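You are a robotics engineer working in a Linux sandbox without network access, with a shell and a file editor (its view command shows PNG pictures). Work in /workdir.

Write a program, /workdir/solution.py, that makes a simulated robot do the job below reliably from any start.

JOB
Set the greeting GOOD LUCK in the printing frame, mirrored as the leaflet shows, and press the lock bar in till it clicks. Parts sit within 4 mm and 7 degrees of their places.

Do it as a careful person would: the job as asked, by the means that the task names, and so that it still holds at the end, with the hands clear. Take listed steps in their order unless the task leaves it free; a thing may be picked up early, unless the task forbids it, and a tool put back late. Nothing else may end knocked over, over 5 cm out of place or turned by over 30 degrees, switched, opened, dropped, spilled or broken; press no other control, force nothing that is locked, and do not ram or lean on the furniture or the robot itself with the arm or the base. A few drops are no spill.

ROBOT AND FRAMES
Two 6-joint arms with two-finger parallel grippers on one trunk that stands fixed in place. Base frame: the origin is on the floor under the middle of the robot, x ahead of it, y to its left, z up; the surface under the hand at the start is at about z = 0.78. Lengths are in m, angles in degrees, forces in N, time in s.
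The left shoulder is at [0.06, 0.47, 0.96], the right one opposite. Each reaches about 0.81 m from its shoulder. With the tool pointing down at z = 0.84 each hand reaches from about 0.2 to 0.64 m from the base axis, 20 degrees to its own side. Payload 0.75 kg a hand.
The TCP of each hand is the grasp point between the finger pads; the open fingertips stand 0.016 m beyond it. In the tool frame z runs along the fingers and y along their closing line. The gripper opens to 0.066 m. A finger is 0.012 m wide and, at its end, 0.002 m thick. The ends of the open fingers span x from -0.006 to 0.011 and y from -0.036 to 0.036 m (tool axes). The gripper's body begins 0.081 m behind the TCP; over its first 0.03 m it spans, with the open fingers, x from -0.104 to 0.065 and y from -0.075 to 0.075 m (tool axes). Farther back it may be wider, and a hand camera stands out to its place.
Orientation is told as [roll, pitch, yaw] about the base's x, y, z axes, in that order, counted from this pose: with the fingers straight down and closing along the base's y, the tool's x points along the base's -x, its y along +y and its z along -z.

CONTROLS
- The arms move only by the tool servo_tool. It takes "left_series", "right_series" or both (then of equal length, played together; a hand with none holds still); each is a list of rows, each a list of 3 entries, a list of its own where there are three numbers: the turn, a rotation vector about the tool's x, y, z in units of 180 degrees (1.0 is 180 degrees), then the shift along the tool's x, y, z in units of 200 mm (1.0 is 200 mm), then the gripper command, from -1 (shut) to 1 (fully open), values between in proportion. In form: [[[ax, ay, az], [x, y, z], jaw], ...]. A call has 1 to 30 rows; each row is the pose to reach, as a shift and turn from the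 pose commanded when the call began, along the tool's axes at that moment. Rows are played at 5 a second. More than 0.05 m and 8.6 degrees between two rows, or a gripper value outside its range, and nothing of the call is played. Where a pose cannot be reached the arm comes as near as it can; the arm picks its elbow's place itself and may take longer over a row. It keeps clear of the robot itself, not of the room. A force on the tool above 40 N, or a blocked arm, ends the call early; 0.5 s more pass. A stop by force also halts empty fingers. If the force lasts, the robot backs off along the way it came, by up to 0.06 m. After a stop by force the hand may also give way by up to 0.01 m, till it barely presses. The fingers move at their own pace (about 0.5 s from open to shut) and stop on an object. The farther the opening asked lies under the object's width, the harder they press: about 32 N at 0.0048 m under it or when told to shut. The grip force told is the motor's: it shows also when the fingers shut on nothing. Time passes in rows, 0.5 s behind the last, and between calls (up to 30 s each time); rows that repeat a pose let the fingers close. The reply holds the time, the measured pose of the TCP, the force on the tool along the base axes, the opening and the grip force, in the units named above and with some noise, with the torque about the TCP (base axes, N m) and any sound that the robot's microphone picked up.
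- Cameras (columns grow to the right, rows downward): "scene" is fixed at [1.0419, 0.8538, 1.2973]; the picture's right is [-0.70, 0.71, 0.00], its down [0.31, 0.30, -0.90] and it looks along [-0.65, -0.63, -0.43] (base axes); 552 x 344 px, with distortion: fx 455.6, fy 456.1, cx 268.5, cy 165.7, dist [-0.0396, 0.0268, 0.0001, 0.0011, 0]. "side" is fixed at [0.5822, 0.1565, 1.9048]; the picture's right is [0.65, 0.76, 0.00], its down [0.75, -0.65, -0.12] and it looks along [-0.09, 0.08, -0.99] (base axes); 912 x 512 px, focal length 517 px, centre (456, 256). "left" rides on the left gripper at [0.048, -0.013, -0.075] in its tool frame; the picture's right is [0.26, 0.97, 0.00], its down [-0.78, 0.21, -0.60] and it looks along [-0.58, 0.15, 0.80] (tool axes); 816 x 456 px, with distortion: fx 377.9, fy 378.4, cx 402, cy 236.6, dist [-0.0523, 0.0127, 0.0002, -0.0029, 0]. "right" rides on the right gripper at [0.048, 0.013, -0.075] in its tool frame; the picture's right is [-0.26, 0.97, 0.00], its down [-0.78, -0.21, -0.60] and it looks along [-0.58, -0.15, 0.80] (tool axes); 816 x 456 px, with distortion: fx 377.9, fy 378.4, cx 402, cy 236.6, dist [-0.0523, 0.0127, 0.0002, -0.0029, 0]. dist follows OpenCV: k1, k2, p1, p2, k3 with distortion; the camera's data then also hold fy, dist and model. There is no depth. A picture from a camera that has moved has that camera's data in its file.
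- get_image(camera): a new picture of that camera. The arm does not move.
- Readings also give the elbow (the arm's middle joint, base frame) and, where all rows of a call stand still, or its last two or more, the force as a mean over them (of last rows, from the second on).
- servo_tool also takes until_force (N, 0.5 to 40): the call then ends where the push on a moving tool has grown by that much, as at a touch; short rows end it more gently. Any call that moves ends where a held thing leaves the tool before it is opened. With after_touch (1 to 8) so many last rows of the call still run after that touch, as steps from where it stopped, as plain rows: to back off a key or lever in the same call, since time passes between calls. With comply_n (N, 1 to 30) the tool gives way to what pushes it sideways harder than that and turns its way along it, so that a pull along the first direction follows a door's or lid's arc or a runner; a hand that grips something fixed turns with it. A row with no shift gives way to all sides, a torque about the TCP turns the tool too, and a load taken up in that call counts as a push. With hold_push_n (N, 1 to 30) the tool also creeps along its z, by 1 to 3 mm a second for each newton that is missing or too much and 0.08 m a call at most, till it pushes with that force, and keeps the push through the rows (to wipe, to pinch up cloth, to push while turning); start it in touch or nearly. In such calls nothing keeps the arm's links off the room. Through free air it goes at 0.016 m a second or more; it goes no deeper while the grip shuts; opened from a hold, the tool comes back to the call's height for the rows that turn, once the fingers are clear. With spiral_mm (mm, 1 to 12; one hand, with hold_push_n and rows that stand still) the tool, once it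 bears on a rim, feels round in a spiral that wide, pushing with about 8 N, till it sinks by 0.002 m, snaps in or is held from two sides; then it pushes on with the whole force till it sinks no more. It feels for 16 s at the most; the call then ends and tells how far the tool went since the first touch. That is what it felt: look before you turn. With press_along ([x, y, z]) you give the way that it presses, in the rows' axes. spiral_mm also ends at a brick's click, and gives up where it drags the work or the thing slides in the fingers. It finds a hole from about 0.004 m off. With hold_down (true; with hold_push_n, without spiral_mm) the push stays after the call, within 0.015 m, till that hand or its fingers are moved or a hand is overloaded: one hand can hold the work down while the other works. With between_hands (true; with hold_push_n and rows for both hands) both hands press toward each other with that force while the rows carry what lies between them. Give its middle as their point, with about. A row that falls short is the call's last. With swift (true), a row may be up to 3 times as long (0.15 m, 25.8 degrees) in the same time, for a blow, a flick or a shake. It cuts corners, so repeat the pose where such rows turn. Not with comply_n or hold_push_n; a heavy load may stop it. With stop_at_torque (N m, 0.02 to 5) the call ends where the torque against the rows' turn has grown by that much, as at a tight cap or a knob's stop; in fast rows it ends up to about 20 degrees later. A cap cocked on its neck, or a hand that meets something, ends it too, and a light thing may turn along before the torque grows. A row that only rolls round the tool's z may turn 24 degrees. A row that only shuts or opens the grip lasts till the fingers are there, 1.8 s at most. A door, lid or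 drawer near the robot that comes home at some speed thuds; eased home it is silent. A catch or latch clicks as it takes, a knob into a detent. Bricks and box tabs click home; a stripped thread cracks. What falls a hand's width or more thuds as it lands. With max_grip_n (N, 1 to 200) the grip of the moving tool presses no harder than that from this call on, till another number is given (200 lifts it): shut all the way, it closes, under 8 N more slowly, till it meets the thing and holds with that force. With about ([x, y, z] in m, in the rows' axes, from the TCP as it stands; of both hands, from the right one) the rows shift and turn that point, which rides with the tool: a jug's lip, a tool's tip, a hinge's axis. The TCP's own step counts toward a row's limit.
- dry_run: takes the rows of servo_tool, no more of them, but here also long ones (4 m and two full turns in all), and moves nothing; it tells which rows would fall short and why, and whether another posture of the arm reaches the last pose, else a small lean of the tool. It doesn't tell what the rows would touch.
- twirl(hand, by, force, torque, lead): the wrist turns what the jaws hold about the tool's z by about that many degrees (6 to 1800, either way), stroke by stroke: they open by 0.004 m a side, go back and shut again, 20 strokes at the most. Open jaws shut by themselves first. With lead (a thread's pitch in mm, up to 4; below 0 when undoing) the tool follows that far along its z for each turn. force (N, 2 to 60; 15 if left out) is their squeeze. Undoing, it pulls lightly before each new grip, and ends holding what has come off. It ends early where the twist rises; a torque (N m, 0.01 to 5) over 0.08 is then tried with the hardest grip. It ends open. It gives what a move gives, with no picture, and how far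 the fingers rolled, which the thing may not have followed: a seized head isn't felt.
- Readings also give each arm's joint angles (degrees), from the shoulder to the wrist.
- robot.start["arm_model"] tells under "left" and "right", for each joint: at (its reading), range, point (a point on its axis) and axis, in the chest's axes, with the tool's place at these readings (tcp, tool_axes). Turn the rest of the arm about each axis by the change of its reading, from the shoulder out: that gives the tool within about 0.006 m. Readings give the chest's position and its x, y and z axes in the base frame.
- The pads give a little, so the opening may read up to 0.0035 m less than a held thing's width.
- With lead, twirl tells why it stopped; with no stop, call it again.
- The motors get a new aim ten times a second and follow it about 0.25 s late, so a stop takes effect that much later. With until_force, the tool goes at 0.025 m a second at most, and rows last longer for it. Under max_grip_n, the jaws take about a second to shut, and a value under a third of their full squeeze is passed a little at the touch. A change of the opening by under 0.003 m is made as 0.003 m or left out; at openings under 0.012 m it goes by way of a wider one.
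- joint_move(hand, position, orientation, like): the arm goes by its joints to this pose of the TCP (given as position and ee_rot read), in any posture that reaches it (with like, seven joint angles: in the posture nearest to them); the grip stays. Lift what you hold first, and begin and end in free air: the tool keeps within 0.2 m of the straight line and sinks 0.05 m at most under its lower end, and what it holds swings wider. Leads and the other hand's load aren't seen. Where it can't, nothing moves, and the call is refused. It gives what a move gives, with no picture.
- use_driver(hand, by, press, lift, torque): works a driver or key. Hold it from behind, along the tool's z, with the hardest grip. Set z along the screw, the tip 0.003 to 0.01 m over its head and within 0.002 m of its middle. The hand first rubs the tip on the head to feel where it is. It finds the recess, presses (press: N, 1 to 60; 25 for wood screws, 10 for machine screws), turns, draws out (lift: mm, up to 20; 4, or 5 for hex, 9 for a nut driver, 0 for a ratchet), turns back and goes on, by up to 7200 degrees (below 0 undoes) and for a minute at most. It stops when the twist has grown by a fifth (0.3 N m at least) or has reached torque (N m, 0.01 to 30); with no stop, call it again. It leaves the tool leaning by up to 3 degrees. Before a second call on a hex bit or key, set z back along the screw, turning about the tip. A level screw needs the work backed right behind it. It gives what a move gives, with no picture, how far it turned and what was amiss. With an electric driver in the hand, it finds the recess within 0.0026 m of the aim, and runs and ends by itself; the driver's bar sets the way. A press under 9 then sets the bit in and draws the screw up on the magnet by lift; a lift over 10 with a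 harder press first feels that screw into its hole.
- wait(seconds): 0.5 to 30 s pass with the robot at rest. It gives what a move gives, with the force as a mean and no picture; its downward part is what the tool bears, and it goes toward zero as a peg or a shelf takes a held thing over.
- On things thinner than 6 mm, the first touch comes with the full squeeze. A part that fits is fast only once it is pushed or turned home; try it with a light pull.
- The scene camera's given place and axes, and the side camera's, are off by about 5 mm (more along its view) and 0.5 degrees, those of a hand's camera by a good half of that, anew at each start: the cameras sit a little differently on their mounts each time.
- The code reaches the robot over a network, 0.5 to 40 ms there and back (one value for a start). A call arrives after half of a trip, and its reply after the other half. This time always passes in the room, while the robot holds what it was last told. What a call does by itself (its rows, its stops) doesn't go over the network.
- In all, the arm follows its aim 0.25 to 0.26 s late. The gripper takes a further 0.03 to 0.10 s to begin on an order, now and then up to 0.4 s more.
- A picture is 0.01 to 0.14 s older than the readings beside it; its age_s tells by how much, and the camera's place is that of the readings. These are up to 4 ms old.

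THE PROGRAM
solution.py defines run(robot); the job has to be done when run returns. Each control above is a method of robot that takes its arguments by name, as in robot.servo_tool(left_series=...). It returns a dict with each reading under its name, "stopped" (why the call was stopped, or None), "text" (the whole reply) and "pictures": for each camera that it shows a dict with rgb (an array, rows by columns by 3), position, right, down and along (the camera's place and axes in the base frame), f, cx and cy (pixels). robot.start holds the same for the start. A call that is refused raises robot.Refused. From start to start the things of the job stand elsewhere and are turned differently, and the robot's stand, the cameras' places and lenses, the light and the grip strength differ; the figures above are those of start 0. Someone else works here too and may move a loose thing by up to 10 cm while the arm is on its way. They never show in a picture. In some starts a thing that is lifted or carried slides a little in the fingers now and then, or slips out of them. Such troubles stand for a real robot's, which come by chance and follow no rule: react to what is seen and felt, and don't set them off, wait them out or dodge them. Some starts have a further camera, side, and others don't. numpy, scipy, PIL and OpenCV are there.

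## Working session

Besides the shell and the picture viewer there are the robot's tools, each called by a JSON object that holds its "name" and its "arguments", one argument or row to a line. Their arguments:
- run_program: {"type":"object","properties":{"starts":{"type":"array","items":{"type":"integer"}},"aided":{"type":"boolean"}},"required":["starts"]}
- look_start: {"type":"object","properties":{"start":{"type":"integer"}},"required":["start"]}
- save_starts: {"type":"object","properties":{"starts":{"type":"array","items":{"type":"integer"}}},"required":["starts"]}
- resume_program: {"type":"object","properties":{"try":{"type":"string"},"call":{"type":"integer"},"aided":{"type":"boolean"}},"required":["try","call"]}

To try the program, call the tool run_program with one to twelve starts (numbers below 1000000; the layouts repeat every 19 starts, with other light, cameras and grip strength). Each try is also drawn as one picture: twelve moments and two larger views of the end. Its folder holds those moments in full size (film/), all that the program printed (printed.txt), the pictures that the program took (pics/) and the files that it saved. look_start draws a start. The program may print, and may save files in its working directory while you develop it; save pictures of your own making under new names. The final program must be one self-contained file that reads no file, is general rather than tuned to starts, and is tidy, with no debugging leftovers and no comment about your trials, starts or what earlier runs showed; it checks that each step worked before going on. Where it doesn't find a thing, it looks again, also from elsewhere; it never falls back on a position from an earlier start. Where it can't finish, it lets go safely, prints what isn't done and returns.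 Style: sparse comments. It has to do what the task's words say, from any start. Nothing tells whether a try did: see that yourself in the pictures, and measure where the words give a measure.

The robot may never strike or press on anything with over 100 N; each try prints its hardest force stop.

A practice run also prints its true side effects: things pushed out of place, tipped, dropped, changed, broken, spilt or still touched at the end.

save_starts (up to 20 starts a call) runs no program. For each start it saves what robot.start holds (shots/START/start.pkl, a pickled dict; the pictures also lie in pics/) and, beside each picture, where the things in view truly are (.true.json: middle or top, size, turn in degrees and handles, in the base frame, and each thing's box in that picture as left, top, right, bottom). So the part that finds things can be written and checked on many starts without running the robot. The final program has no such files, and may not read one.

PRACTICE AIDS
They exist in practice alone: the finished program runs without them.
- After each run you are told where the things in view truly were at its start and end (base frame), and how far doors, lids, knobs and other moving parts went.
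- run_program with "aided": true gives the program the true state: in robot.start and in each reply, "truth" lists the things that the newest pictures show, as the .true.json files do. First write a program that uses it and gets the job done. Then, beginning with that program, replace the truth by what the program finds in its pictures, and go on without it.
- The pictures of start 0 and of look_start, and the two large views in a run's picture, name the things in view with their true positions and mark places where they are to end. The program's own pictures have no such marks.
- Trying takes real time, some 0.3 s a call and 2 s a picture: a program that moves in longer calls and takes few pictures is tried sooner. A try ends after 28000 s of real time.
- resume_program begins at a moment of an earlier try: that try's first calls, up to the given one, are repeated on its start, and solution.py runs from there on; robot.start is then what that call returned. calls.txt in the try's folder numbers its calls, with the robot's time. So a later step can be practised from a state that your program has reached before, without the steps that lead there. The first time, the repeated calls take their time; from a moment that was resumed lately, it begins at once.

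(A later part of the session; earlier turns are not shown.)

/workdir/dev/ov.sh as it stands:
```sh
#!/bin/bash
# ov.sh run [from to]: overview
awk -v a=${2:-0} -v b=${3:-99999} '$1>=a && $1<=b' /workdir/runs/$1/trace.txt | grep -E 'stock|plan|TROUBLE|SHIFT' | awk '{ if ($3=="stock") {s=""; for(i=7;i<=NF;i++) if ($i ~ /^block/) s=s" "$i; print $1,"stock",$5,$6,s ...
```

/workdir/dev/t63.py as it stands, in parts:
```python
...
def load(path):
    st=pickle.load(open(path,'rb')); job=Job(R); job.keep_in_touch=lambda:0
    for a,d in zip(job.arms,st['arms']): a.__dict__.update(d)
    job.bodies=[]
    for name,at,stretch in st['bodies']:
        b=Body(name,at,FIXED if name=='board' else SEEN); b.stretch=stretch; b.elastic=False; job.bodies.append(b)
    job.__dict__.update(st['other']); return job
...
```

{"name": "run_program", "arguments": {
  "starts": [174,175,176,177,178,179,180,181,182,183,184,185],
  "aided": false
}}

```text
start 174: the program ran to its end; ended at 918 s after 425 calls; force stops 0; side effects: none; picture: runs/031_start174/film.png
truly, at the start (base frame, m): printing frame middle [0.487, 0.032, 0.797], turned -91.0 degrees; letter g block middle [0.556, -0.056, 0.801], turned 6.0 degrees; letter o block middle [0.342, -0.139, 0.801], turned 102.0 degrees; letter o block middle [0.383, 0.24, 0.801], turned -124.0 degrees; letter d block middle [0.376, -0.02, 0.801], turned -116.0 degrees; letter l block middle [0.318, 0.164, 0.79], turned 143.0 degrees; letter u block middle [0.586, 0.026, 0.792], turned -9.0 degrees; letter c block middle [0.492, 0.247, 0.801], turned -146.0 degrees; letter k block middle [0.384, -0.143, 0.801], turned 168.0 degrees; spacer bar middle [0.381, 0.096, 0.797], turned -89.0 degrees; lock bar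 middle [0.433, -0.187, 0.798], turned 166.0 degrees; letter q block middle [0.395, 0.187, 0.801], turned -99.0 degrees; letter p block middle [0.516, -0.182, 0.801], turned -89.0 degrees; project board middle [0.452, 0.033, 0.784], turned -91.0 degrees; letter t block middle [0.459, 0.185, 0.801], turned -84.0 degrees
truly, at the end (base frame, m): printing frame middle [0.469, 0.063, 0.797], turned -81.0 degrees; letter g block middle [0.504, 0.034, 0.806], turned -81.0 degrees; letter o block middle [0.498, 0.079, 0.806], turned 99.0 degrees; letter o block middle [0.501, 0.056, 0.806], turned 99.0 degrees; letter d block middle [0.494, 0.102, 0.806], turned -81.0 degrees; letter l block middle [0.464, 0.026, 0.806], turned -81.0 degrees; letter u block middle [0.461, 0.047, 0.806], turned -81.0 degrees; letter c block middle [0.457, 0.07, 0.806], turned -81.0 degrees; letter k block middle [0.454, 0.093, 0.806], turned -81.0 degrees; spacer bar middle [0.479, 0.064, 0.802], turned 99.0 degrees; lock bar middle [0.436, 0.058, 0.805], turned 99.0 degrees; leaflet middle [0.457, 0.536, 0.913], turned -94.0 degrees; letter q block middle [0.395, 0.187, 0.801], turned -99.0 degrees; letter t block middle [0.459, 0.185, 0.801], turned -84.0 degrees
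truly, parts that move: spray button slides from 0 (shut) to 6 (open) mm: -0 at the start, -0 to -0 on the way, -0 at the end
GOOD LUCK is set and the lock has clicked.
cpu 167 calls 426 pics 102 0 []

start 175: the program ran to its end; ended at 693 s after 345 calls; force stops 0; side effects: none; picture: runs/031_start175/film.png
truly, at the start (base frame, m): printing frame middle [0.46, 0.135, 0.797], turned -18.0 degrees; letter g block middle [0.33, -0.156, 0.801], turned 40.0 degrees; letter o block middle [0.35, -0.002, 0.801], turned 65.0 degrees; letter o block middle [0.39, 0.29, 0.801], turned 28.0 degrees; letter d block middle [0.262, -0.148, 0.801], turned -32.0 degrees; letter l block middle [0.26, 0.264, 0.801], turned 92.0 degrees; letter u block middle [0.436, 0.03, 0.801], turned -37.0 degrees; letter c block middle [0.258, 0.142, 0.801], turned 25.0 degrees; letter k block middle [0.366, -0.078, 0.801], turned -115.0 degrees; spacer bar middle [0.3, 0.196, 0.797], turned -25.0 degrees; lock bar middle [0.304, 0.091, 0.798], turned 96.0 degrees; letter t block middle [0.37, 0.244, 0.801], turned -87.0 degrees; letter q block middle [0.307, 0.249, 0.801], turned -102.0 degrees; letter p block middle [0.41, -0.125, 0.801], turned -92.0 degrees; project board middle [0.356, 0.092, 0.784], turned -94.0 degrees; card offcut middle [0.566, 0.237, 0.783], its own corners [[0.578, 0.281, 0.783], [0.522, 0.225, 0.783], [0.554, 0.193, 0.783], [0.61, 0.25, 0.783]], 100% lying open
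truly, at the end (base frame, m): printing frame middle [0.437, 0.149, 0.797], turned -18.0 degrees; letter g block middle [0.478, 0.167, 0.806], turned -18.0 degrees; letter o block middle [0.434, 0.181, 0.806], turned -18.0 degrees; letter o block middle [0.456, 0.174, 0.806], turned 162.0 degrees; letter d block middle [0.413, 0.188, 0.806], turned -18.0 degrees; letter l block middle [0.467, 0.128, 0.806], turned -18.0 degrees; letter u block middle [0.447, 0.134, 0.806], turned -18.0 degrees; letter c block middle [0.425, 0.141, 0.806], turned -18.0 degrees; letter k block middle [0.402, 0.148, 0.806], turned -18.0 degrees; spacer bar middle [0.44, 0.158, 0.802], turned -18.0 degrees; lock bar middle [0.426, 0.117, 0.805], turned -18.0 degrees; letter q block middle [0.307, 0.249, 0.801], turned -102.0 degrees; leaflet middle [0.381, 0.598, 0.913], turned -88.0 degrees; letter t block middle [0.371, 0.244, 0.801], turned -87.0 degrees
GOOD LUCK is set and the lock has clicked.
cpu 150 calls 346 pics 85 1 ['the left arm was stopped: stopped in row']

start 176: the program ran to its end; ended at 2199 s after 959 calls; force stops 0; side effects: none; picture: runs/031_start176/film.png
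truly, at the start (base frame, m): printing frame middle [0.511, -0.089, 0.797], turned -48.0 degrees; letter g block middle [0.585, -0.277, 0.793], turned -80.0 degrees; letter o block middle [0.402, -0.27, 0.801], turned -119.0 degrees; letter o block middle [0.477, 0.06, 0.801], turned -175.0 degrees; letter d block middle [0.572, 0.06, 0.796], turned -119.0 degrees; letter l block middle [0.44, 0.196, 0.801], turned 94.0 degrees; letter u block middle [0.54, 0.115, 0.801], turned 121.0 degrees; letter c block middle [0.58, 0.174, 0.793], turned -109.0 degrees; letter k block middle [0.516, 0.039, 0.801], turned 85.0 degrees; spacer bar middle [0.387, -0.009, 0.797], turned 70.0 degrees; lock bar middle [0.346, -0.123, 0.798], turned -111.0 degrees; letter q block middle [0.387, 0.103, 0.801], turned -98.0 degrees; letter t block middle [0.451, 0.103, 0.801], turned -83.0 degrees; project board middle [0.447, -0.05, 0.784], turned -90.0 degrees; letter p block middle [0.515, -0.263, 0.801], turned -88.0 degrees; leaflet middle [0.448, 0.434, 0.913], turned -91.0 degrees
truly, at the end (base frame, m): printing frame middle [0.474, -0.111, 0.797], turned -25.0 degrees; letter g block middle [0.518, -0.098, 0.806], turned -25.0 degrees; letter o block middle [0.476, -0.079, 0.806], turned -25.0 degrees; letter o block middle [0.497, -0.088, 0.806], turned 155.0 degrees; letter d block middle [0.456, -0.069, 0.806], turned -25.0 degrees; letter l block middle [0.502, -0.136, 0.806], turned -25.0 degrees; letter u block middle [0.483, -0.127, 0.806], turned -25.0 degrees; letter c block middle [0.462, -0.118, 0.806], turned -24.0 degrees; letter k block middle [0.44, -0.108, 0.806], turned -23.0 degrees; spacer bar middle [0.478, -0.102, 0.802], turned -25.0 degrees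; lock bar middle [0.46, -0.142, 0.805], turned -25.0 degrees; leaflet middle [0.448, 0.434, 0.913], turned -91.0 degrees; letter p block middle [0.515, -0.263, 0.801], turned -88.0 degrees
truly, parts that move: heat tool switch slides from 0 (shut) to 12 (open) mm: -0 at the start, -0 to -0 on the way, -0 at the end
GOOD LUCK is set and the lock has clicked.
cpu 416 calls 960 pics 266 1 ['the C is not where it was']

start 177: the program ran to its end; ended at 675 s after 329 calls; force stops 0; side effects: none; picture: runs/031_start177/film.png
truly, at the start (base frame, m): printing frame middle [0.413, 0.021, 0.797], turned 5.0 degrees; letter g block middle [0.474, -0.222, 0.791], turned 148.0 degrees; letter o block middle [0.305, -0.037, 0.801], turned 75.0 degrees; letter o block middle [0.408, 0.272, 0.801], turned 115.0 degrees; letter d block middle [0.468, 0.124, 0.801], turned 24.0 degrees; letter l block middle [0.298, 0.26, 0.801], turned 71.0 degrees; letter u block middle [0.421, 0.151, 0.801], turned 103.0 degrees; letter c block middle [0.359, 0.292, 0.801], turned -22.0 degrees; letter k block middle [0.472, -0.102, 0.801], turned 148.0 degrees; spacer bar middle [0.33, 0.138, 0.797], turned -68.0 degrees; lock bar middle [0.319, -0.195, 0.797], turned 139.0 degrees; letter q block middle [0.337, 0.212, 0.801], turned -98.0 degrees; project board middle [0.396, 0.059, 0.784], turned -90.0 degrees; letter t block middle [0.401, 0.212, 0.801], turned -83.0 degrees; letter p block middle [0.463, -0.155, 0.801], turned -88.0 degrees; card offcut middle [0.616, 0.187, 0.783], its own corners [[0.628, 0.231, 0.783], [0.572, 0.175, 0.783], [0.604, 0.143, 0.783], [0.66, 0.2, 0.783]], 100% lying open
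truly, at the end (base frame, m): printing frame middle [0.413, 0.022, 0.797], turned 5.0 degrees; letter g block middle [0.444, 0.055, 0.806], turned 5.0 degrees; letter o block middle [0.399, 0.051, 0.806], turned -175.0 degrees; letter o block middle [0.422, 0.053, 0.806], turned 5.0 degrees; letter d block middle [0.376, 0.049, 0.806], turned 5.0 degrees; letter l block middle [0.449, 0.013, 0.806], turned 5.0 degrees; letter u block middle [0.428, 0.012, 0.806], turned 5.0 degrees; letter c block middle [0.405, 0.01, 0.806], turned 5.0 degrees; letter k block middle [0.382, 0.008, 0.806], turned 5.0 degrees; spacer bar middle [0.412, 0.031, 0.802], turned -175.0 degrees; lock bar middle [0.416, -0.012, 0.805], turned -175.0 degrees; leaflet middle [0.414, 0.54, 0.913], turned -91.0 degrees; letter q block middle [0.337, 0.212, 0.801], turned -98.0 degrees; letter t block middle [0.401, 0.212, 0.801], turned -83.0 degrees
GOOD LUCK is set and the lock has clicked.
cpu 127 calls 330 pics 82 0 []

start 178: the program ran to its end; ended at 590 s after 289 calls; force stops 0; side effects: none; picture: runs/031_start178/film.png
truly, at the start (base frame, m): printing frame middle [0.385, 0.057, 0.797], turned -90.0 degrees; letter g block middle [0.367, -0.055, 0.801], turned 110.0 degrees; letter o block middle [0.452, -0.096, 0.801], turned -90.0 degrees; letter o block middle [0.439, 0.156, 0.801], turned -159.0 degrees; letter d block middle [0.451, -0.034, 0.801], turned 91.0 degrees; letter l block middle [0.253, 0.28, 0.801], turned -5.0 degrees; letter u block middle [0.256, 0.166, 0.801], turned 75.0 degrees; letter c block middle [0.335, 0.302, 0.801], turned -62.0 degrees; letter k block middle [0.293, -0.141, 0.801], turned 53.0 degrees; spacer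 bar middle [0.458, 0.25, 0.797], turned 98.0 degrees; lock bar middle [0.29, 0.047, 0.798], turned 89.0 degrees; letter t block middle [0.353, 0.209, 0.801], turned -83.0 degrees; letter p block middle [0.419, -0.156, 0.801], turned -88.0 degrees; letter q block middle [0.289, 0.209, 0.801], turned -98.0 degrees; project board middle [0.35, 0.056, 0.784], turned -90.0 degrees; card offcut middle [0.566, 0.237, 0.783], its own corners [[0.578, 0.281, 0.783], [0.522, 0.225, 0.783], [0.554, 0.193, 0.783], [0.61, 0.25, 0.783]], 100% lying open
truly, at the end (base frame, m): printing frame middle [0.387, 0.054, 0.797], turned -90.0 degrees; letter g block middle [0.417, 0.02, 0.806], turned -90.0 degrees; letter o block middle [0.417, 0.066, 0.806], turned -90.0 degrees; letter o block middle [0.417, 0.043, 0.806], turned 90.0 degrees; letter d block middle [0.417, 0.089, 0.806], turned -90.0 degrees; letter l block middle [0.376, 0.019, 0.806], turned -90.0 degrees; letter u block middle [0.376, 0.04, 0.806], turned -90.0 degrees; letter c block middle [0.376, 0.063, 0.806], turned -90.0 degrees; letter k block middle [0.376, 0.087, 0.806], turned -90.0 degrees; spacer bar middle [0.396, 0.054, 0.802], turned 90.0 degrees; lock bar middle [0.353, 0.054, 0.805], turned 90.0 degrees; leaflet middle [0.33, 0.592, 0.913], turned -89.0 degrees; letter q block middle [0.289, 0.209, 0.801], turned -98.0 degrees; letter t block middle [0.353, 0.209, 0.801], turned -83.0 degrees; letter p block middle [0.419, -0.156, 0.801], turned -88.0 degrees
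truly, parts that move: heat tool switch slides from 0 (shut) to 12 (open) mm: -0 at the start, -0 to -0 on the way, -0 at the end
GOOD LUCK is set and the lock has clicked.
cpu 123 calls 290 pics 71 0 []

start 179: the program ran to its end; ended at 698 s after 350 calls; force stops 0; side effects: none; picture: runs/031_start179/film.png
truly, at the start (base frame, m): printing frame middle [0.513, -0.057, 0.796], turned -82.0 degrees; letter g block middle [0.414, -0.148, 0.801], turned 132.0 degrees; letter o block middle [0.522, -0.335, 0.795], turned 91.0 degrees; letter o block middle [0.435, 0.107, 0.801], turned 87.0 degrees; letter d block middle [0.38, -0.001, 0.801], turned -155.0 degrees; letter l block middle [0.42, -0.053, 0.801], turned -3.0 degrees; letter u block middle [0.431, -0.204, 0.801], turned -50.0 degrees; letter c block middle [0.477, -0.204, 0.801], turned -153.0 degrees; letter k block middle [0.353, -0.367, 0.795], turned -164.0 degrees; spacer bar middle [0.341, -0.271, 0.797], turned -92.0 degrees; lock bar middle [0.296, -0.217, 0.798], turned -76.0 degrees; letter q block middle [0.337, 0.053, 0.801], turned -98.0 degrees; letter t block middle [0.401, 0.053, 0.801], turned -83.0 degrees; project board middle [0.397, -0.1, 0.784], turned -90.0 degrees; letter p block middle [0.465, -0.313, 0.801], turned -88.0 degrees; card offcut middle [0.616, 0.037, 0.783], its own corners [[0.628, 0.081, 0.783], [0.572, 0.025, 0.783], [0.604, -0.007, 0.783], [0.66, 0.05, 0.783]], 100% lying open
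truly, at the end (base frame, m): printing frame middle [0.477, -0.075, 0.797], turned -107.0 degrees; letter g block middle [0.496, -0.117, 0.806], turned -107.0 degrees; letter o block middle [0.509, -0.073, 0.806], turned 73.0 degrees; letter o block middle [0.503, -0.095, 0.806], turned 73.0 degrees; letter d block middle [0.516, -0.051, 0.806], turned -106.0 degrees; letter l block middle [0.456, -0.106, 0.806], turned -107.0 degrees; letter u block middle [0.462, -0.086, 0.806], turned -106.0 degrees; letter c block middle [0.469, -0.064, 0.806], turned -107.0 degrees; letter k block middle [0.476, -0.04, 0.806], turned -107.0 degrees; spacer bar middle [0.486, -0.078, 0.802], turned -107.0 degrees; lock bar middle [0.445, -0.066, 0.805], turned 74.0 degrees; leaflet middle [0.402, 0.384, 0.913], turned -90.0 degrees; letter p block middle [0.465, -0.313, 0.801], turned -88.0 degrees
GOOD LUCK is set and the lock has clicked.
cpu 135 calls 351 pics 82 0 []

start 180: the program ran to its end; ended at 696 s after 337 calls; force stops 0; side effects: none; picture: runs/031_start180/film.png
truly, at the start (base frame, m): printing frame middle [0.408, 0.05, 0.797], turned -76.0 degrees; letter g block middle [0.38, -0.158, 0.801], turned 174.0 degrees; letter o block middle [0.36, 0.159, 0.801], turned 144.0 degrees; letter o block middle [0.375, 0.336, 0.801], turned 153.0 degrees; letter d block middle [0.379, -0.051, 0.801], turned -168.0 degrees; letter l block middle [0.422, 0.196, 0.801], turned -47.0 degrees; letter u block middle [0.486, 0.194, 0.792], turned 162.0 degrees; letter c block middle [0.257, 0.303, 0.801], turned -75.0 degrees; letter k block middle [0.355, -0.108, 0.801], turned -38.0 degrees; spacer bar middle [0.279, 0.16, 0.797],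 turned 12.0 degrees; lock bar middle [0.286, 0.026, 0.8], turned -91.0 degrees; letter p block middle [0.431, -0.121, 0.801], turned -86.0 degrees; letter q block middle [0.292, 0.241, 0.801], turned -96.0 degrees; letter t block middle [0.356, 0.243, 0.801], turned -81.0 degrees; project board middle [0.356, 0.09, 0.784], turned -88.0 degrees; paper towel middle [0.62, -0.104, 0.784], its own corners [[0.525, -0.026, 0.785], [0.512, -0.163, 0.784], [0.716, -0.183, 0.785], [0.729, -0.046, 0.787]], 100% lying open
truly, at the end (base frame, m): printing frame middle [0.41, 0.049, 0.797], turned -75.0 degrees; letter g block middle [0.448, 0.024, 0.806], turned -75.0 degrees; letter o block middle [0.442, 0.046, 0.806], turned -75.0 degrees; letter o block middle [0.436, 0.068, 0.806], turned -75.0 degrees; letter d block middle [0.431, 0.09, 0.806], turned -75.0 degrees; letter l block middle [0.408, 0.012, 0.806], turned -75.0 degrees; letter u block middle [0.403, 0.032, 0.806], turned -75.0 degrees; letter c block middle [0.397, 0.054, 0.806], turned -75.0 degrees; letter k block middle [0.391, 0.077, 0.806], turned -75.0 degrees; spacer bar middle [0.419, 0.051, 0.802], turned -75.0 degrees; lock bar middle [0.378, 0.04, 0.805], turned -75.0 degrees; letter q block middle [0.292, 0.241, 0.801], turned -96.0 degrees; leaflet middle [0.352, 0.626, 0.913], turned -84.0 degrees; letter t block middle [0.356, 0.243, 0.801], turned -81.0 degrees
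GOOD LUCK is set and the lock has clicked.
cpu 134 calls 338 pics 86 1 ['the left fingertips are not to be made o']

start 181: the program ran to its end; ended at 1057 s after 515 calls; force stops 0; side effects: none; picture: runs/031_start181/film.png
truly, at the start (base frame, m): printing frame middle [0.465, 0.059, 0.796], turned 102.0 degrees; letter g block middle [0.265, -0.142, 0.801], turned -11.0 degrees; letter o block middle [0.48, -0.206, 0.791], turned 150.0 degrees; letter o block middle [0.367, -0.048, 0.801], turned -73.0 degrees; letter d block middle [0.485, 0.172, 0.791], turned -43.0 degrees; letter l block middle [0.411, 0.194, 0.801], turned -8.0 degrees; letter u block middle [0.36, 0.054, 0.801], turned 83.0 degrees; letter c block middle [0.456, 0.228, 0.801], turned 22.0 degrees; letter k block middle [0.483, -0.097, 0.792], turned 152.0 degrees; spacer bar middle [0.272, 0.269, 0.797], turned -175.0 degrees; lock bar middle [0.323, -0.075, 0.798], turned 101.0 degrees; letter p block middle [0.415, -0.163, 0.801], turned -88.0 degrees; project board middle [0.347, 0.05, 0.784], turned -90.0 degrees; letter q block middle [0.287, 0.203, 0.801], turned -98.0 degrees; letter t block middle [0.351, 0.203, 0.801], turned -83.0 degrees; paper towel middle [0.62, -0.154, 0.784], its own corners [[0.525, -0.076, 0.785], [0.512, -0.213, 0.784], [0.716, -0.233, 0.785], [0.729, -0.096, 0.787]], 100% lying open
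truly, at the end (base frame, m): printing frame middle [0.416, 0.069, 0.797], turned 126.0 degrees; letter g block middle [0.371, 0.079, 0.806], turned 126.0 degrees; letter o block middle [0.398, 0.042, 0.806], turned -54.0 degrees; letter o block middle [0.385, 0.061, 0.806], turned -54.0 degrees; letter d block middle [0.411, 0.024, 0.806], turned 126.0 degrees; letter l block middle [0.404, 0.105, 0.806], turned 126.0 degrees; letter u block middle [0.417, 0.087, 0.806], turned 126.0 degrees; letter c block middle [0.43, 0.068, 0.806], turned 126.0 degrees; letter k block middle [0.444, 0.049, 0.806], turned 126.0 degrees; spacer bar middle [0.408, 0.064, 0.802], turned -54.0 degrees; lock bar middle [0.443, 0.089, 0.805], turned 126.0 degrees; leaflet middle [0.36, 0.546, 0.913], turned -93.0 degrees; letter q block middle [0.287, 0.203, 0.801], turned -98.0 degrees; letter t block middle [0.351, 0.203, 0.801], turned -83.0 degrees; letter p block middle [0.415, -0.163, 0.801], turned -88.0 degrees
truly, parts that move: heat tool switch slides from 0 (shut) to 12 (open) mm: -0 at the start, -0 to -0 on the way, -0 at the end
GOOD LUCK is set and the lock has clicked.
cpu 203 calls 516 pics 122 1 ['the grasp of the O failed']

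start 182: the program ran to its end; ended at 642 s after 310 calls; force stops 0; side effects: none; picture: runs/031_start182/film.png
truly, at the start (base frame, m): printing frame middle [0.434, 0.119, 0.797], turned 56.0 degrees; letter g block middle [0.364, -0.004, 0.801], turned -130.0 degrees; letter o block middle [0.362, -0.149, 0.801], turned 152.0 degrees; letter o block middle [0.311, 0.291, 0.801], turned 104.0 degrees; letter d block middle [0.365, -0.085, 0.801], turned 10.0 degrees; letter l block middle [0.323, 0.331, 0.801], turned 170.0 degrees; letter u block middle [0.331, 0.184, 0.801], turned 172.0 degrees; letter c block middle [0.384, 0.317, 0.801], turned 69.0 degrees; letter k block middle [0.455, -0.063, 0.801], turned -27.0 degrees; spacer bar middle [0.279, 0.152, 0.797], turned -89.0 degrees; lock bar middle [0.273, -0.162, 0.798], turned 113.0 degrees; project board middle [0.35, 0.089, 0.784], turned -91.0 degrees; letter t block middle [0.358, 0.242, 0.801], turned -84.0 degrees; letter q block middle [0.294, 0.243, 0.801], turned -99.0 degrees; letter p block middle [0.413, -0.126, 0.801], turned -89.0 degrees; card offcut middle [0.566, 0.237, 0.783], its own corners [[0.578, 0.281, 0.783], [0.522, 0.225, 0.783], [0.554, 0.193, 0.783], [0.61, 0.25, 0.783]], 100% lying open
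truly, at the end (base frame, m): printing frame middle [0.41, 0.13, 0.797], turned 46.0 degrees; letter g block middle [0.411, 0.175, 0.806], turned 46.0 degrees; letter o block middle [0.38, 0.142, 0.806], turned -133.0 degrees; letter o block middle [0.396, 0.159, 0.806], turned 46.0 degrees; letter d block middle [0.364, 0.125, 0.806], turned 47.0 degrees; letter l block middle [0.442, 0.148, 0.806], turned 47.0 degrees; letter u block middle [0.427, 0.132, 0.806], turned 47.0 degrees; letter c block middle [0.412, 0.116, 0.806], turned 46.0 degrees; letter k block middle [0.396, 0.099, 0.806], turned 46.0 degrees; spacer bar middle [0.403, 0.137, 0.802], turned -133.0 degrees; lock bar middle [0.434, 0.107, 0.805], turned -133.0 degrees; letter q block middle [0.293, 0.243, 0.801], turned -99.0 degrees; leaflet middle [0.37, 0.627, 0.913], turned -86.0 degrees; letter t block middle [0.357, 0.242, 0.801], turned -84.0 degrees
truly, parts that move: spray button slides from 0 (shut) to 6 (open) mm: -0 at the start, -0 to -0 on the way, -0 at the end
GOOD LUCK is set and the lock has clicked.
cpu 139 calls 311 pics 76 0 []

start 183: the program ran to its end; ended at 716 s after 342 calls; force stops 0; side effects: none; picture: runs/031_start183/film.png
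truly, at the start (base frame, m): printing frame middle [0.409, 0.054, 0.797], turned -89.0 degrees; letter g block middle [0.401, -0.044, 0.801], turned 137.0 degrees; letter o block middle [0.347, -0.175, 0.801], turned -32.0 degrees; letter o block middle [0.341, -0.058, 0.801], turned -162.0 degrees; letter d block middle [0.306, -0.006, 0.801], turned 6.0 degrees; letter l block middle [0.432, 0.282, 0.801], turned 3.0 degrees; letter u block middle [0.292, 0.225, 0.801], turned -97.0 degrees; letter c block middle [0.485, 0.162, 0.801], turned -9.0 degrees; letter k block middle [0.502, -0.099, 0.801], turned 58.0 degrees; spacer bar middle [0.396, 0.143, 0.797], turned -7.0 degrees; lock bar middle [0.512, 0.072, 0.796], turned -118.0 degrees; letter q block middle [0.333, 0.203, 0.801], turned -97.0 degrees; letter t block middle [0.397, 0.203, 0.801], turned -82.0 degrees; project board middle [0.396, 0.05, 0.784], turned -89.0 degrees; letter p block middle [0.467, -0.162, 0.801], turned -87.0 degrees; card offcut middle [0.616, 0.187, 0.783], its own corners [[0.628, 0.231, 0.783], [0.572, 0.175, 0.783], [0.604, 0.143, 0.783], [0.66, 0.2, 0.783]], 100% lying open
truly, at the end (base frame, m): printing frame middle [0.41, 0.052, 0.797], turned -89.0 degrees; letter g block middle [0.441, 0.018, 0.806], turned -89.0 degrees; letter o block middle [0.441, 0.041, 0.806], turned 91.0 degrees; letter o block middle [0.44, 0.064, 0.806], turned 91.0 degrees; letter d block middle [0.44, 0.086, 0.806], turned -89.0 degrees; letter l block middle [0.4, 0.016, 0.806], turned -89.0 degrees; letter u block middle [0.4, 0.037, 0.806], turned -89.0 degrees; letter c block middle [0.399, 0.06, 0.806], turned -89.0 degrees; letter k block middle [0.398, 0.084, 0.806],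 turned -89.0 degrees; spacer bar middle [0.42, 0.051, 0.802], turned -89.0 degrees; lock bar middle [0.377, 0.051, 0.805], turned 91.0 degrees; leaflet middle [0.395, 0.537, 0.913], turned -93.0 degrees; letter q block middle [0.333, 0.202, 0.801], turned -97.0 degrees; letter t block middle [0.397, 0.203, 0.801], turned -82.0 degrees
GOOD LUCK is set and the lock has clicked.
cpu 133 calls 343 pics 80 0 []

start 184: the program ran to its end; ended at 1024 s after 491 calls; force stops 0; side effects: none; picture: runs/031_start184/film.png
truly, at the start (base frame, m): printing frame middle [0.382, 0.043, 0.797], turned -91.0 degrees; letter g block middle [0.308, -0.155, 0.801], turned 24.0 degrees; letter o block middle [0.477, -0.086, 0.793], turned 59.0 degrees; letter o block middle [0.489, 0.133, 0.793], turned -85.0 degrees; letter d block middle [0.264, -0.174, 0.801], turned -72.0 degrees; letter l block middle [0.305, 0.292, 0.801], turned -96.0 degrees; letter u block middle [0.485, 0.263, 0.793], turned 101.0 degrees; letter c block middle [0.244, 0.267, 0.801], turned 96.0 degrees; letter k block middle [0.421, 0.15, 0.801], turned -91.0 degrees; spacer bar middle [0.317, 0.134, 0.797], turned 13.0 degrees; lock bar middle [0.278, -0.015, 0.798], turned -118.0 degrees; letter p block middle [0.411, -0.171, 0.801], turned -89.0 degrees; project board middle [0.347, 0.044, 0.784], turned -91.0 degrees; letter q block middle [0.29, 0.198, 0.801], turned -99.0 degrees; letter t block middle [0.354, 0.196, 0.801], turned -84.0 degrees; paper towel middle [0.62, -0.154, 0.784], its own corners [[0.525, -0.076, 0.785], [0.512, -0.213, 0.784], [0.716, -0.232, 0.785], [0.729, -0.095, 0.787]], 100% lying open
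truly, at the end (base frame, m): printing frame middle [0.385, 0.04, 0.797], turned -91.0 degrees; letter g block middle [0.415, 0.006, 0.806], turned -91.0 degrees; letter o block middle [0.415, 0.028, 0.806], turned 89.0 degrees; letter o block middle [0.415, 0.051, 0.806], turned -91.0 degrees; letter d block middle [0.415, 0.075, 0.806], turned -91.0 degrees; letter l block middle [0.373, 0.005, 0.806], turned -91.0 degrees; letter u block middle [0.373, 0.026, 0.806], turned -91.0 degrees; letter c block middle [0.374, 0.049, 0.806], turned -91.0 degrees; letter k block middle [0.374, 0.073, 0.806], turned -91.0 degrees; spacer bar middle [0.394, 0.04, 0.802], turned 89.0 degrees; lock bar middle [0.351, 0.041, 0.805], turned 89.0 degrees; leaflet middle [0.34, 0.565, 0.913], turned -92.0 degrees; letter q block middle [0.29, 0.198, 0.801], turned -99.0 degrees; letter t block middle [0.354, 0.196, 0.801], turned -84.0 degrees; letter p block middle [0.411, -0.171, 0.801], turned -89.0 degrees
GOOD LUCK is set and the lock has clicked.
cpu 186 calls 492 pics 119 1 ['the G is not where it was']

start 185: the program ran to its end; ended at 974 s after 451 calls; force stops 0; side effects: none; picture: runs/031_start185/film.png
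truly, at the start (base frame, m): printing frame middle [0.378, -0.068, 0.797], turned -89.0 degrees; letter g block middle [0.45, -0.172, 0.801], turned -175.0 degrees; letter o block middle [0.255, -0.224, 0.801], turned -89.0 degrees; letter o block middle [0.327, 0.037, 0.801], turned 112.0 degrees; letter d block middle [0.391, -0.161, 0.801], turned -26.0 degrees; letter l block middle [0.386, 0.171, 0.801], turned 165.0 degrees; letter u block middle [0.444, 0.198, 0.795], turned -114.0 degrees; letter c block middle [0.478, 0.101, 0.791], turned -86.0 degrees; letter k block middle [0.253, -0.268, 0.801], turned 112.0 degrees; spacer bar middle [0.275, -0.036, 0.797], turned 87.0 degrees; lock bar middle [0.326, -0.295, 0.798], turned 108.0 degrees; letter t block middle [0.343, 0.084, 0.801], turned -82.0 degrees; letter q block middle [0.279, 0.082, 0.801], turned -97.0 degrees; project board middle [0.343, -0.069, 0.784], turned -89.0 degrees; letter p block middle [0.416, -0.28, 0.801], turned -87.0 degrees; card offcut middle [0.566, 0.087, 0.783], its own corners [[0.578, 0.131, 0.783], [0.522, 0.075, 0.783], [0.554, 0.043, 0.783], [0.61, 0.1, 0.783]], 100% lying open
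truly, at the end (base frame, m): printing frame middle [0.379, -0.068, 0.797], turned -89.0 degrees; letter g block middle [0.41, -0.102, 0.806], turned -89.0 degrees; letter o block middle [0.409, -0.055, 0.806], turned 91.0 degrees; letter o block middle [0.409, -0.079, 0.806], turned 91.0 degrees; letter d block middle [0.408, -0.033, 0.806], turned -89.0 degrees; letter l block middle [0.369, -0.104, 0.806], turned -89.0 degrees; letter u block middle [0.368, -0.083, 0.806], turned -89.0 degrees; letter c block middle [0.368, -0.06, 0.806], turned -89.0 degrees; letter k block middle [0.367, -0.036, 0.806], turned -89.0 degrees; spacer bar middle [0.388, -0.067, 0.802], turned -89.0 degrees; lock bar middle [0.345, -0.069, 0.805], turned -89.0 degrees; leaflet middle [0.357, 0.446, 0.913], turned -94.0 degrees; letter p block middle [0.416, -0.28, 0.801], turned -87.0 degrees; letter q block middle [0.279, 0.082, 0.801], turned -97.0 degrees
GOOD LUCK is set and the lock has clicked.
cpu 187 calls 452 pics 113 1 ['the lock is not where it was']
```

```bash
cd /workdir/dev; ./ov.sh 031_start176 | head -90
```

```text
68 stock 26 @467,-48,200 block(579,176,13
68 SHIFT [510 -87 793]
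81 SHIFTED [473 -109 793] False
94 stock 5 @579,176,40 block(579,176,13
95 block left a0 23 -> 23 [578 175 793] -> [376 171 801] stage
120 stock 5 @377,172,40 block(377,172,21
131 stock 5 @377,172,40 block(377,172,21
131 block left a1 45 -> 45 [376 171 801] -> [376 171 799] stage
160 stock 5 @376,171,40 block(377,172,19
171 stock 5 @377,172,40 block(377,172,20
172 block left a1 45 -> 45 [376 172 799] -> [376 171 801] stage
196 stock 5 @377,171,40 block(376,171,21
208 stock 5 @376,171,40 block(376,171,21
209 block left a1 53 -> 38 [375 171 801] -> [376 171 799] stage
236 stock 5 @377,171,40 block(377,172,21
248 stock 5 @377,172,40 block(377,172,20
248 block left a1 45 -> 45 [377 171 799] -> [376 171 801] stage
273 stock 5 @375,172,40 block(374,171,21
286 stock 5 @374,171,40 block(374,171,21
286 block left a1 53 -> 38 [374 171 801] -> [376 171 799] stage
313 stock 5 @377,171,40 block(378,172,21
325 stock 5 @378,172,40 block(378,172,21
325 block left a1 51 -> 38 [377 172 801] -> [376 171 801] stage
351 stock 5 @377,172,40 block(375,171,21
363 stock 5 @375,171,40 block(375,171,21
363 block left a1 53 -> 38 [375 171 801] -> [376 171 799] stage
390 stock 5 @378,171,40 block(378,171,22
401 stock 5 @378,171,40 block(378,171,20
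402 block left a1 45 -> 45 [378 171 799] -> [376 171 801] stage
426 stock 5 @377,171,40 block(376,171,22
438 stock 5 @376,171,40 block(376,171,22
439 block left a1 53 -> 38 [375 170 801] -> [376 171 799] stage
465 stock 5 @377,171,40 block(377,171,20
476 stock 5 @377,171,40 block(377,171,20
477 block left a1 45 -> 45 [377 171 800] -> [376 171 801] stage
501 stock 5 @377,172,40 
545 stock 18 @467,-48,250 block(583,-277,12
556 stock 5 @583,-277,40 
557 G right a0 8 -> 8 [583 -276 792] -> [446 -218 801] stage
572 G right a0 45 -> 45 [446 -218 801] -> [446 -218 799] stage
586 G right a1 8 -> 8 [446 -217 799] -> [517 -96 804] SLOT
603 O left a1 15 -> 15 [476 61 799] -> [416 -28 799] stage
622 O right a1 8 -> 8 [416 -29 799] -> [496 -87 804] SLOT
644 O right a1 8 -> 8 [400 -268 799] -> [476 -77 804] SLOT
662 D left a0 23 -> 53 [571 62 794] -> [416 -28 799] stage
677 D right a1 1 -> 1 [416 -28 799] -> [456 -68 804] SLOT
698 spacer right a1 8 -> 8 [386 -6 796] -> [477 -101 801] SLOT
726 L left a1 30 -> 30 [439 198 799] -> [386 -28 799] stage
742 L right a1 1 -> 1 [387 -30 799] -> [502 -134 804] SLOT
762 U left a0 15 -> 15 [540 116 799] -> [386 -28 799] stage
778 U right a1 8 -> 8 [387 -30 799] -> [482 -125 804] SLOT
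797 C left a0 8 -> 8 [371 167 801] -> [366 61 801] stage
800 TROUBLE the C is not where it was
814 stock 5 @371,168,120 block(429,138,21
827 stock 5 @429,138,40 
827 C left a2 1 -> 1 [428 137 801] -> [366 61 801] stage
843 C right a0 45 -> 45 [367 60 801] -> [396 -198 799] stage
860 C right a1 1 -> 1 [395 -199 799] -> [462 -115 804] SLOT
877 K left a0 23 -> 23 [516 39 799] -> [386 -28 799] stage
895 K right a1 1 -> 1 [387 -28 799] -> [440 -105 804] SLOT
915 lock right a0 37 -> 53 [350 -123 797] -> [376 -188 794] stage
931 lock right a0 1 -> 1 [375 -188 794] -> [461 -138 799] SLOT
```

```bash
cd /workdir/dev; ./tr.sh 031_start180 0 80 | head; sed -n '/^def find_fingers/,/^def [a-z_]*(.*[^:]$/p' ../src/5_find.py ../src/4_vision.py | head -60; grep -n "def " ../src/4_vision.py ../src/5_find.py
```

```text
 12 24 TROUBLE the left fingertips are not to be made out 
 12 24 RECOVER []
 13 28 line 0 [0.2 -0.2 -1.3 0.1 0.1 -0 ] F [-1 1 1]
 80 221 stock 50s 26 @377,92,200 board(357,92,4 T0) frame(409,53,14 T0) spacer(279,162,17 T0) lock(288,27,15 T0) G(383,-155,20 T0) T(355,245,20 T0) K(358,-106,20 T0) D(38
def find_fingers(arm, views):
    """Measures where the camera sits relative to the fingertips, from their outline."""
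    view = copy.copy(views[0])
    view.rgb = np.uint8(np.median([other.rgb for other in views], 0))
    view.free = np.ones_like(view.free)
    view.expected, view.doubt = arm.camera_in_hand, np.repeat([6 * MM, 0.3 * DEG], 3)
    fingers = Body('fingers', np.eye(4), FIXED)
    fingers.shape = fingertip_shape(np.mean([other.opening for other in views]))
    best = (0, None)
    for guess in sorted(grid([-9, 0, 9], [-9, 0, 9], [-16, -8, 0, 8, 16]) * MM, key=length):
        view.at = shifted(view.expected, guess)
        for reach in (6, 2):
            steps = grid(*[np.linspace(-reach, reach, 13) * MM] * 3, [0], [0], [0])
            view.at = shifted(view.at, -best_step([view], [fingers], [], steps)[:3])
        refine([view], [fingers], [], (6, 4, 3, 2, 2), cameras=True)
        best = max(best, (support([view], fingers, [])[0], view.at), key=lambda found: found[0])
        if best[0] > 0.93:
            break
    if best[0] < 0.8:
        raise Trouble(f'the {arm.name} fingertips are not to be made out')
    arm.camera_in_hand = best[1]
    for other in views:
        other.mask_hand()
../src/4_vision.py:5:def sample(image, pixels, method=cv2.INTER_LINEAR):
../src/4_vision.py:13:    def __init__(self, arm, picture):
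../src/4_vision.py:27:    def image(self):
../src/4_vision.py:30:    def colours(self, pixels, method=cv2.INTER_LINEAR):
../src/4_vision.py:33:    def mask_hand(self):
../src/4_vision.py:45:    def pixels(self, local):
../src/4_vision.py:55:    def local(self, points):
../src/4_vision.py:58:    def project(self, points):
../src/4_vision.py:61:    def shows(self, pixels):
../src/4_vision.py:66:    def rays(self, pixels):
../src/4_vision.py:70:    def hidden(self, points, bodies, own=None):
../src/4_vision.py:85:    def edges(self, body, others):
../src/4_vision.py:104:    def profiles(self, pixels, normals, reach):
../src/4_vision.py:114:    def find_edges(self, pixels, normals, reach):
../src/4_vision.py:126:    def slopes(self, points, normals):
../src/4_vision.py:133:def levers(slopes, points, centre):
../src/4_vision.py:140:    def __init__(self, views, bodies=(), arms=()):
../src/4_vision.py:147:    def add(self, errors, weights, *terms):
../src/4_vision.py:154:    def solve(self):
../src/4_vision.py:182:def match_features(views):
../src/4_vision.py:201:def add_features(fit, pairs, slack):
../src/4_vision.py:218:def calibrate(views, pairs):
../src/4_vision.py:226:def refine(views, bodies, others=(), reaches=(5, 3, 2), cameras=False, arms=(), pairs=()):
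../src/4_vision.py:249:def edge_hits(views, body, others):
../src/4_vision.py:260:def support(views, body, others):
../src/4_vision.py:266:def best_step(views, bodies, others, steps, along=AXES):
../src/4_vision.py:284:def slide(views, bodies, others, steps):
../src/4_vision.py:286:    def share():
../src/4_vision.py:301:def fingertip_shape(opening):
../src/4_vision.py:302:    def corner(side, z, x, y):
../src/4_vision.py:314:def find_fingers(arm, views):
../src/5_find.py:8:    def __init__(self, views, middle, size, cell):
../src/5_find.py:14:    def flatten(self, view, image, height):
../src/5_find.py:20:    def colours(self, height):
../src/5_find.py:28:    def relief(self, floor):
../src/5_find.py:49:    def covered(self, boxes, margin):
../src/5_find.py:56:    def peaks(self, score, count, apart):
../src/5_find.py:64:    def rectangles(self, score, size, rim, count, yaws=np.arange(0, 180, 3) * DEG):
../src/5_find.py:79:def nearest_views(views, point, count=7):
../src/5_find.py:84:def edge_maps(view):
../src/5_find.py:100:def search(views, name, centre, turns, spread, others, pivot=0 * Z, doubt=LOOSE):
../src/5_find.py:133:def seek(views, body, others, tilts):
../src/5_find.py:146:def polish(views, body, others):
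../src/5_find.py:158:def paint(views, body, points):
../src/5_find.py:167:def letter_patterns():
../src/5_find.py:184:def read_face(views, body, face, others):
../src/5_find.py:219:def wood_share(views, block, others):
../src/5_find.py:232:def read_block(views, body, others):
../src/5_find.py:249:def misread(view, body, others):
../src/5_find.py:259:def leaning(angles, directions):
../src/5_find.py:264:def find_board(views):
../src/5_find.py:275:def find_leaflet(views, board):
../src/5_find.py:294:def find_frame(chart, colours, floor, others):
../src/5_find.py:310:def find_bar(name, chart, colours, raised, floor, others):
../src/5_find.py:332:def has_its_colour(views, body):
../src/5_find.py:344:def find_block(views, centre, others):
../src/5_find.py:358:def find_things(views, middle, size, bodies, wanted, leaflet):
../src/5_find.py:366:    def unexplained():
```

```bash
cd /workdir/dev; sed -n '/^def paint/,/^def leaning/p' ../src/5_find.py; sed -n '/^def find_block/,$p' ../src/5_find.py; cat t50.py
```

```text
def paint(views, body, points):
    """The logarithm of the colour that most views see at these points of a body."""
    colours = [[np.zeros(3)]]
    for view in nearest_views(views, body.centre):
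        pixels = view.project(apply(body.at, points))
        colours.append(view.colours(pixels[None])[0][view.shows(pixels)])
    return np.log(np.median(np.vstack(colours), 0) + 0.03)


def letter_patterns():
    """Every letter in four turns, each also slightly askew, at 2 px a millimetre."""
    names, patterns = [], []
    for letter, quarter, skew in itertools.product(LETTERS, range(4), (-8, 0, 8)):
        warp = cv2.getRotationMatrix2D((139.5, 139.5), -90 * quarter - skew, 1)
        image = cv2.warpAffine(draw_letter(letter).astype(np.float32), warp, (280, 280))
        image = cv2.resize(cv2.GaussianBlur(image, (0, 0), 6), (56, 56), interpolation=cv2.INTER_AREA)
        names.append((letter, (90 * quarter + skew) * DEG))
        patterns.append(image)
    return names, np.array(patterns)


PATTERN_NAMES, PATTERNS = letter_patterns()
FACES = np.array([AXES, about(X, np.pi / 2), about(X, -np.pi / 2), about(Y, np.pi / 2), about(Y, -np.pi / 2),
                  about(X, np.pi)])


def read_face(views, body, face, others):
    """How well a letter matches one face of a block, that letter and the block's pose; None if unseen."""
    height = np.abs(face[:, 2]) @ body.half + RELIEF * (0.3 if body.name == 'block' else 0.8)
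    plane = body.at @ pose(face, height * face[:, 2])
    points = apply(plane, np.c_[grid(*[(np.arange(56) - 27.5) * MM / 2] * 2)[:, ::-1], np.zeros(56 * 56)])
    others = [other for other in others if other is not body]
    total = weight = parallax = 0
    for view in views:
        sight = origin(view.at) - origin(plane)
        slant, pixels = unit(sight) @ plane[:3, 2], view.project(points)
        if slant > 0.3 and view.shows(pixels).mean() > 0.97 and not view.hidden(origin(plane)[None], others)[0]:
            share = slant ** 4 / length(sight) ** 2
            total = total + share * np.log(view.colours(pixels.reshape(56, 56, 2)) + 0.03)
            parallax = parallax + share * unit(sight) @ axes(plane) / slant
            weight += share
    if not weight:
        return None
    walls = np.round(np.outer(np.linspace(-0.2, 0.8, 9), parallax[1::-1] / weight) * RELIEF / (MM / 2)).astype(int)
    patterns = np.max([np.roll(PATTERNS, wall, (1, 2)) for wall in np.unique(walls, axis=0)], 0)
    masks = np.maximum(np.roll(np.pad(np.ones((44, 44), np.float32), 6), walls[-1], (0, 1)), patterns) ** 2
    patterns, masks = (part[:, 6:-6, 6:-6].reshape(len(part), -1) for part in (patterns, masks))
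    masks /= masks.sum(1, keepdims=True)
    patterns -= dot(patterns, masks)[:, None]
    red, _, blue = np.float32(total / weight).transpose(2, 0, 1)
    tint, shade = (sliding_window_view(cue, (44, 44)).reshape(169, -1) for cue in (blue - red, -red))
    variance, power = np.maximum(tint ** 2 @ masks.T - (tint @ masks.T) ** 2, 0.12 ** 2), dot(patterns ** 2, masks)
    match = tint @ (patterns * masks).T / np.sqrt(variance * power)
    # Strokes are darker than the wood. An L must show this best, since the borders of a plain face have its shape.
    match *= np.clip(shade @ (patterns * masks).T / power / (0.7 if body.name == 'L' else 0.45), 0, 1)
    place, best = np.unravel_index(match.argmax(), match.shape)
    letter, angle = PATTERN_NAMES[best]
    shift = np.r_[(place % 13 - 6) * MM / 2, (place // 13 - 6) * MM / 2, -BLOCK_HEIGHT / 2 - 0.8 * RELIEF]
    return match.max(), letter, plane @ pose(about(Z, angle), shift)


def wood_share(views, block, others):
    """How much of a block's plain faces is seen in the colour of wood."""
    spots, tints = grid(*[(-0.75, 0, 0.75)] * 2, [1]), [[]]
    for view, face in itertools.product(views, FACES[1:]):
        points = apply(block.at, spots @ face.T * block.half)
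        if unit(origin(view.at) - points.mean(0)) @ axes(block.at) @ face[:, 2] > 0.25:
            pixels = view.project(points)
            colours = view.colours(pixels[None])[0][view.shows(pixels) & ~view.hidden(points, others)]
            tints.append(np.log(colours + 0.03) @ [1, 0, -1])
    tints = np.concatenate(tints)
    return np.mean(tints > max(0.6 * np.median(tints), 0.1)) if len(tints) else 1


def read_block(views, body, others):
    """The block as a letter if one of its faces shows one, else as it was."""
    others = [other for other in others if other is not body]
    readings = [read_face(views, body, face, others) for face in FACES]
    for match, letter, at in sorted(filter(None, readings), key=lambda reading: -reading[0])[:2]:
        for _ in range(2 if match > 0.55 else 0):
            block = Body(letter, at)
            near = nearest_views(views, block.centre)
            refine(near, [block], others, (4, 3, 2, 2))
            match, letter, at = read_face(views, block, AXES, others) or (0, letter, at)
            if (match > 0.75 and letter == block.name and support(near, block, others)[0] > 0.55
                    and abs(at[:3, 1] @ block.at[:3, 1]) > 0.9
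                    and (block.at[2, 2] > 0.7 or wood_share(near, block, others) > 0.85)):
                return block
    return body


def misread(view, body, others):
    """Whether a close view clearly shows no letter on a block, another one, or its letter turned."""
    reading = read_face([view], body, AXES, others)
    if reading is None:
        return False
    match, letter, at = reading
    alike = letter == body.name and (at[:3, 1] @ body.at[:3, 1]) ** (1 + (letter == 'O')) > 0.7
    return match < 0.5 or (match > 0.88 and not alike)


def leaning(angles, directions):
def find_block(views, centre, others):
    best = (None, 0.45)
    flat = about(Z, np.arange(0, 90, 7.5) * DEG)
    for turns in (flat, (leaning((15, 30), 12)[1:, None] @ flat).reshape(-1, 3, 3)):
        block, share = search(views, 'block', centre, turns, [8 * MM, 8 * MM, 6 * MM], others)
        if share > 0.25:
            letter = read_block(views, block, others)
            if letter is not block:
                return letter
            if share > best[1] and has_its_colour(views, block):
                best = (block, share)
    return best[0]


def find_things(views, middle, size, bodies, wanted, leaflet):
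    """Seeks the wanted frame and bars, then blocks, in this area; yields a new body or None for each guess."""
    floor = bodies[0].centre[2] - BOARD[2] / 2
    chart = Chart(views, middle, size, 1.5 * MM)
    raised, tops = chart.relief(floor)
    colours = chart.colours(floor + 22 * MM)
    raised *= (chart.places[..., 0] > TABLE_EDGE + 20 * MM) & ~chart.covered([leaflet], 0)

    def unexplained():
        parts = [box for body in bodies[1:] for box in body.boxes()[body.name == 'frame':]]
        return raised * ~chart.covered(parts, 4 * MM)

    for name in wanted:
        yield (find_frame(chart, colours, floor, bodies) if name == 'frame'
               else find_bar(name, chart, colours, unexplained(), floor, bodies))
    wooden = cv2.dilate(cv2.blur(colours[..., 0] - colours[..., 2], (9, 9)), np.ones((5, 5))) > 0.1
    for cell in chart.peaks(unexplained() * wooden, 30, 18 * MM):
        if unexplained()[cell] > 0.18:
            block = find_block(views, np.r_[chart.places[cell], tops[cell] - 12 * MM], bodies)
            taken = [box for body in bodies for box in body.boxes()]
            new = block and block.centre[2] > floor + 7 * MM and clearance(block.centre[None, None], 6 * MM, taken) > 0
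            yield block if new else None
from t9 import *
run=sys.argv[1];st,a,b=map(int,sys.argv[2:5]);c=np.r_[float(sys.argv[5]),float(sys.argv[6]),795]/1000;r=float(sys.argv[7])
job=job_at(run,st);V=scan_views(job,run,a,b)
t=time.time();job.take_stock(V,c,(2*r,2*r));print(len(V),time.time()-t);show(job);print([(b.name,(job.slot_error(b,k)*[1e3,1e3,1e3,57,57,57]).round(1)) for k,b in enumerate(job.seated())])
```

```bash
cd /workdir/dev; export OMP_NUM_THREADS=1; cat > t65.py <<'E'
import sys,pickle,cv2,numpy as np
run=sys.argv[1]; log,notes,looks,base=pickle.load(open(f'/workdir/runs/{run}/log.pkl','rb'))
rows=[]
for n in map(int,sys.argv[2:]):
    pics=[i for i,c in enumerate(log) if c[0]=='get_image' and i+base<=n][-5:]
    ims=[cv2.imdecode(list(log[i][2]['pictures'].values())[0]['rgb'],1)[:,:,::-1][100:340,290:530] for i in pics]
    rows.append(np.hstack(ims))
cv2.imwrite('/workdir/pics/m.png',np.vstack(rows))
E
python3 t65.py 031_start176 94 120 160 196
```

```text
(no output)
```

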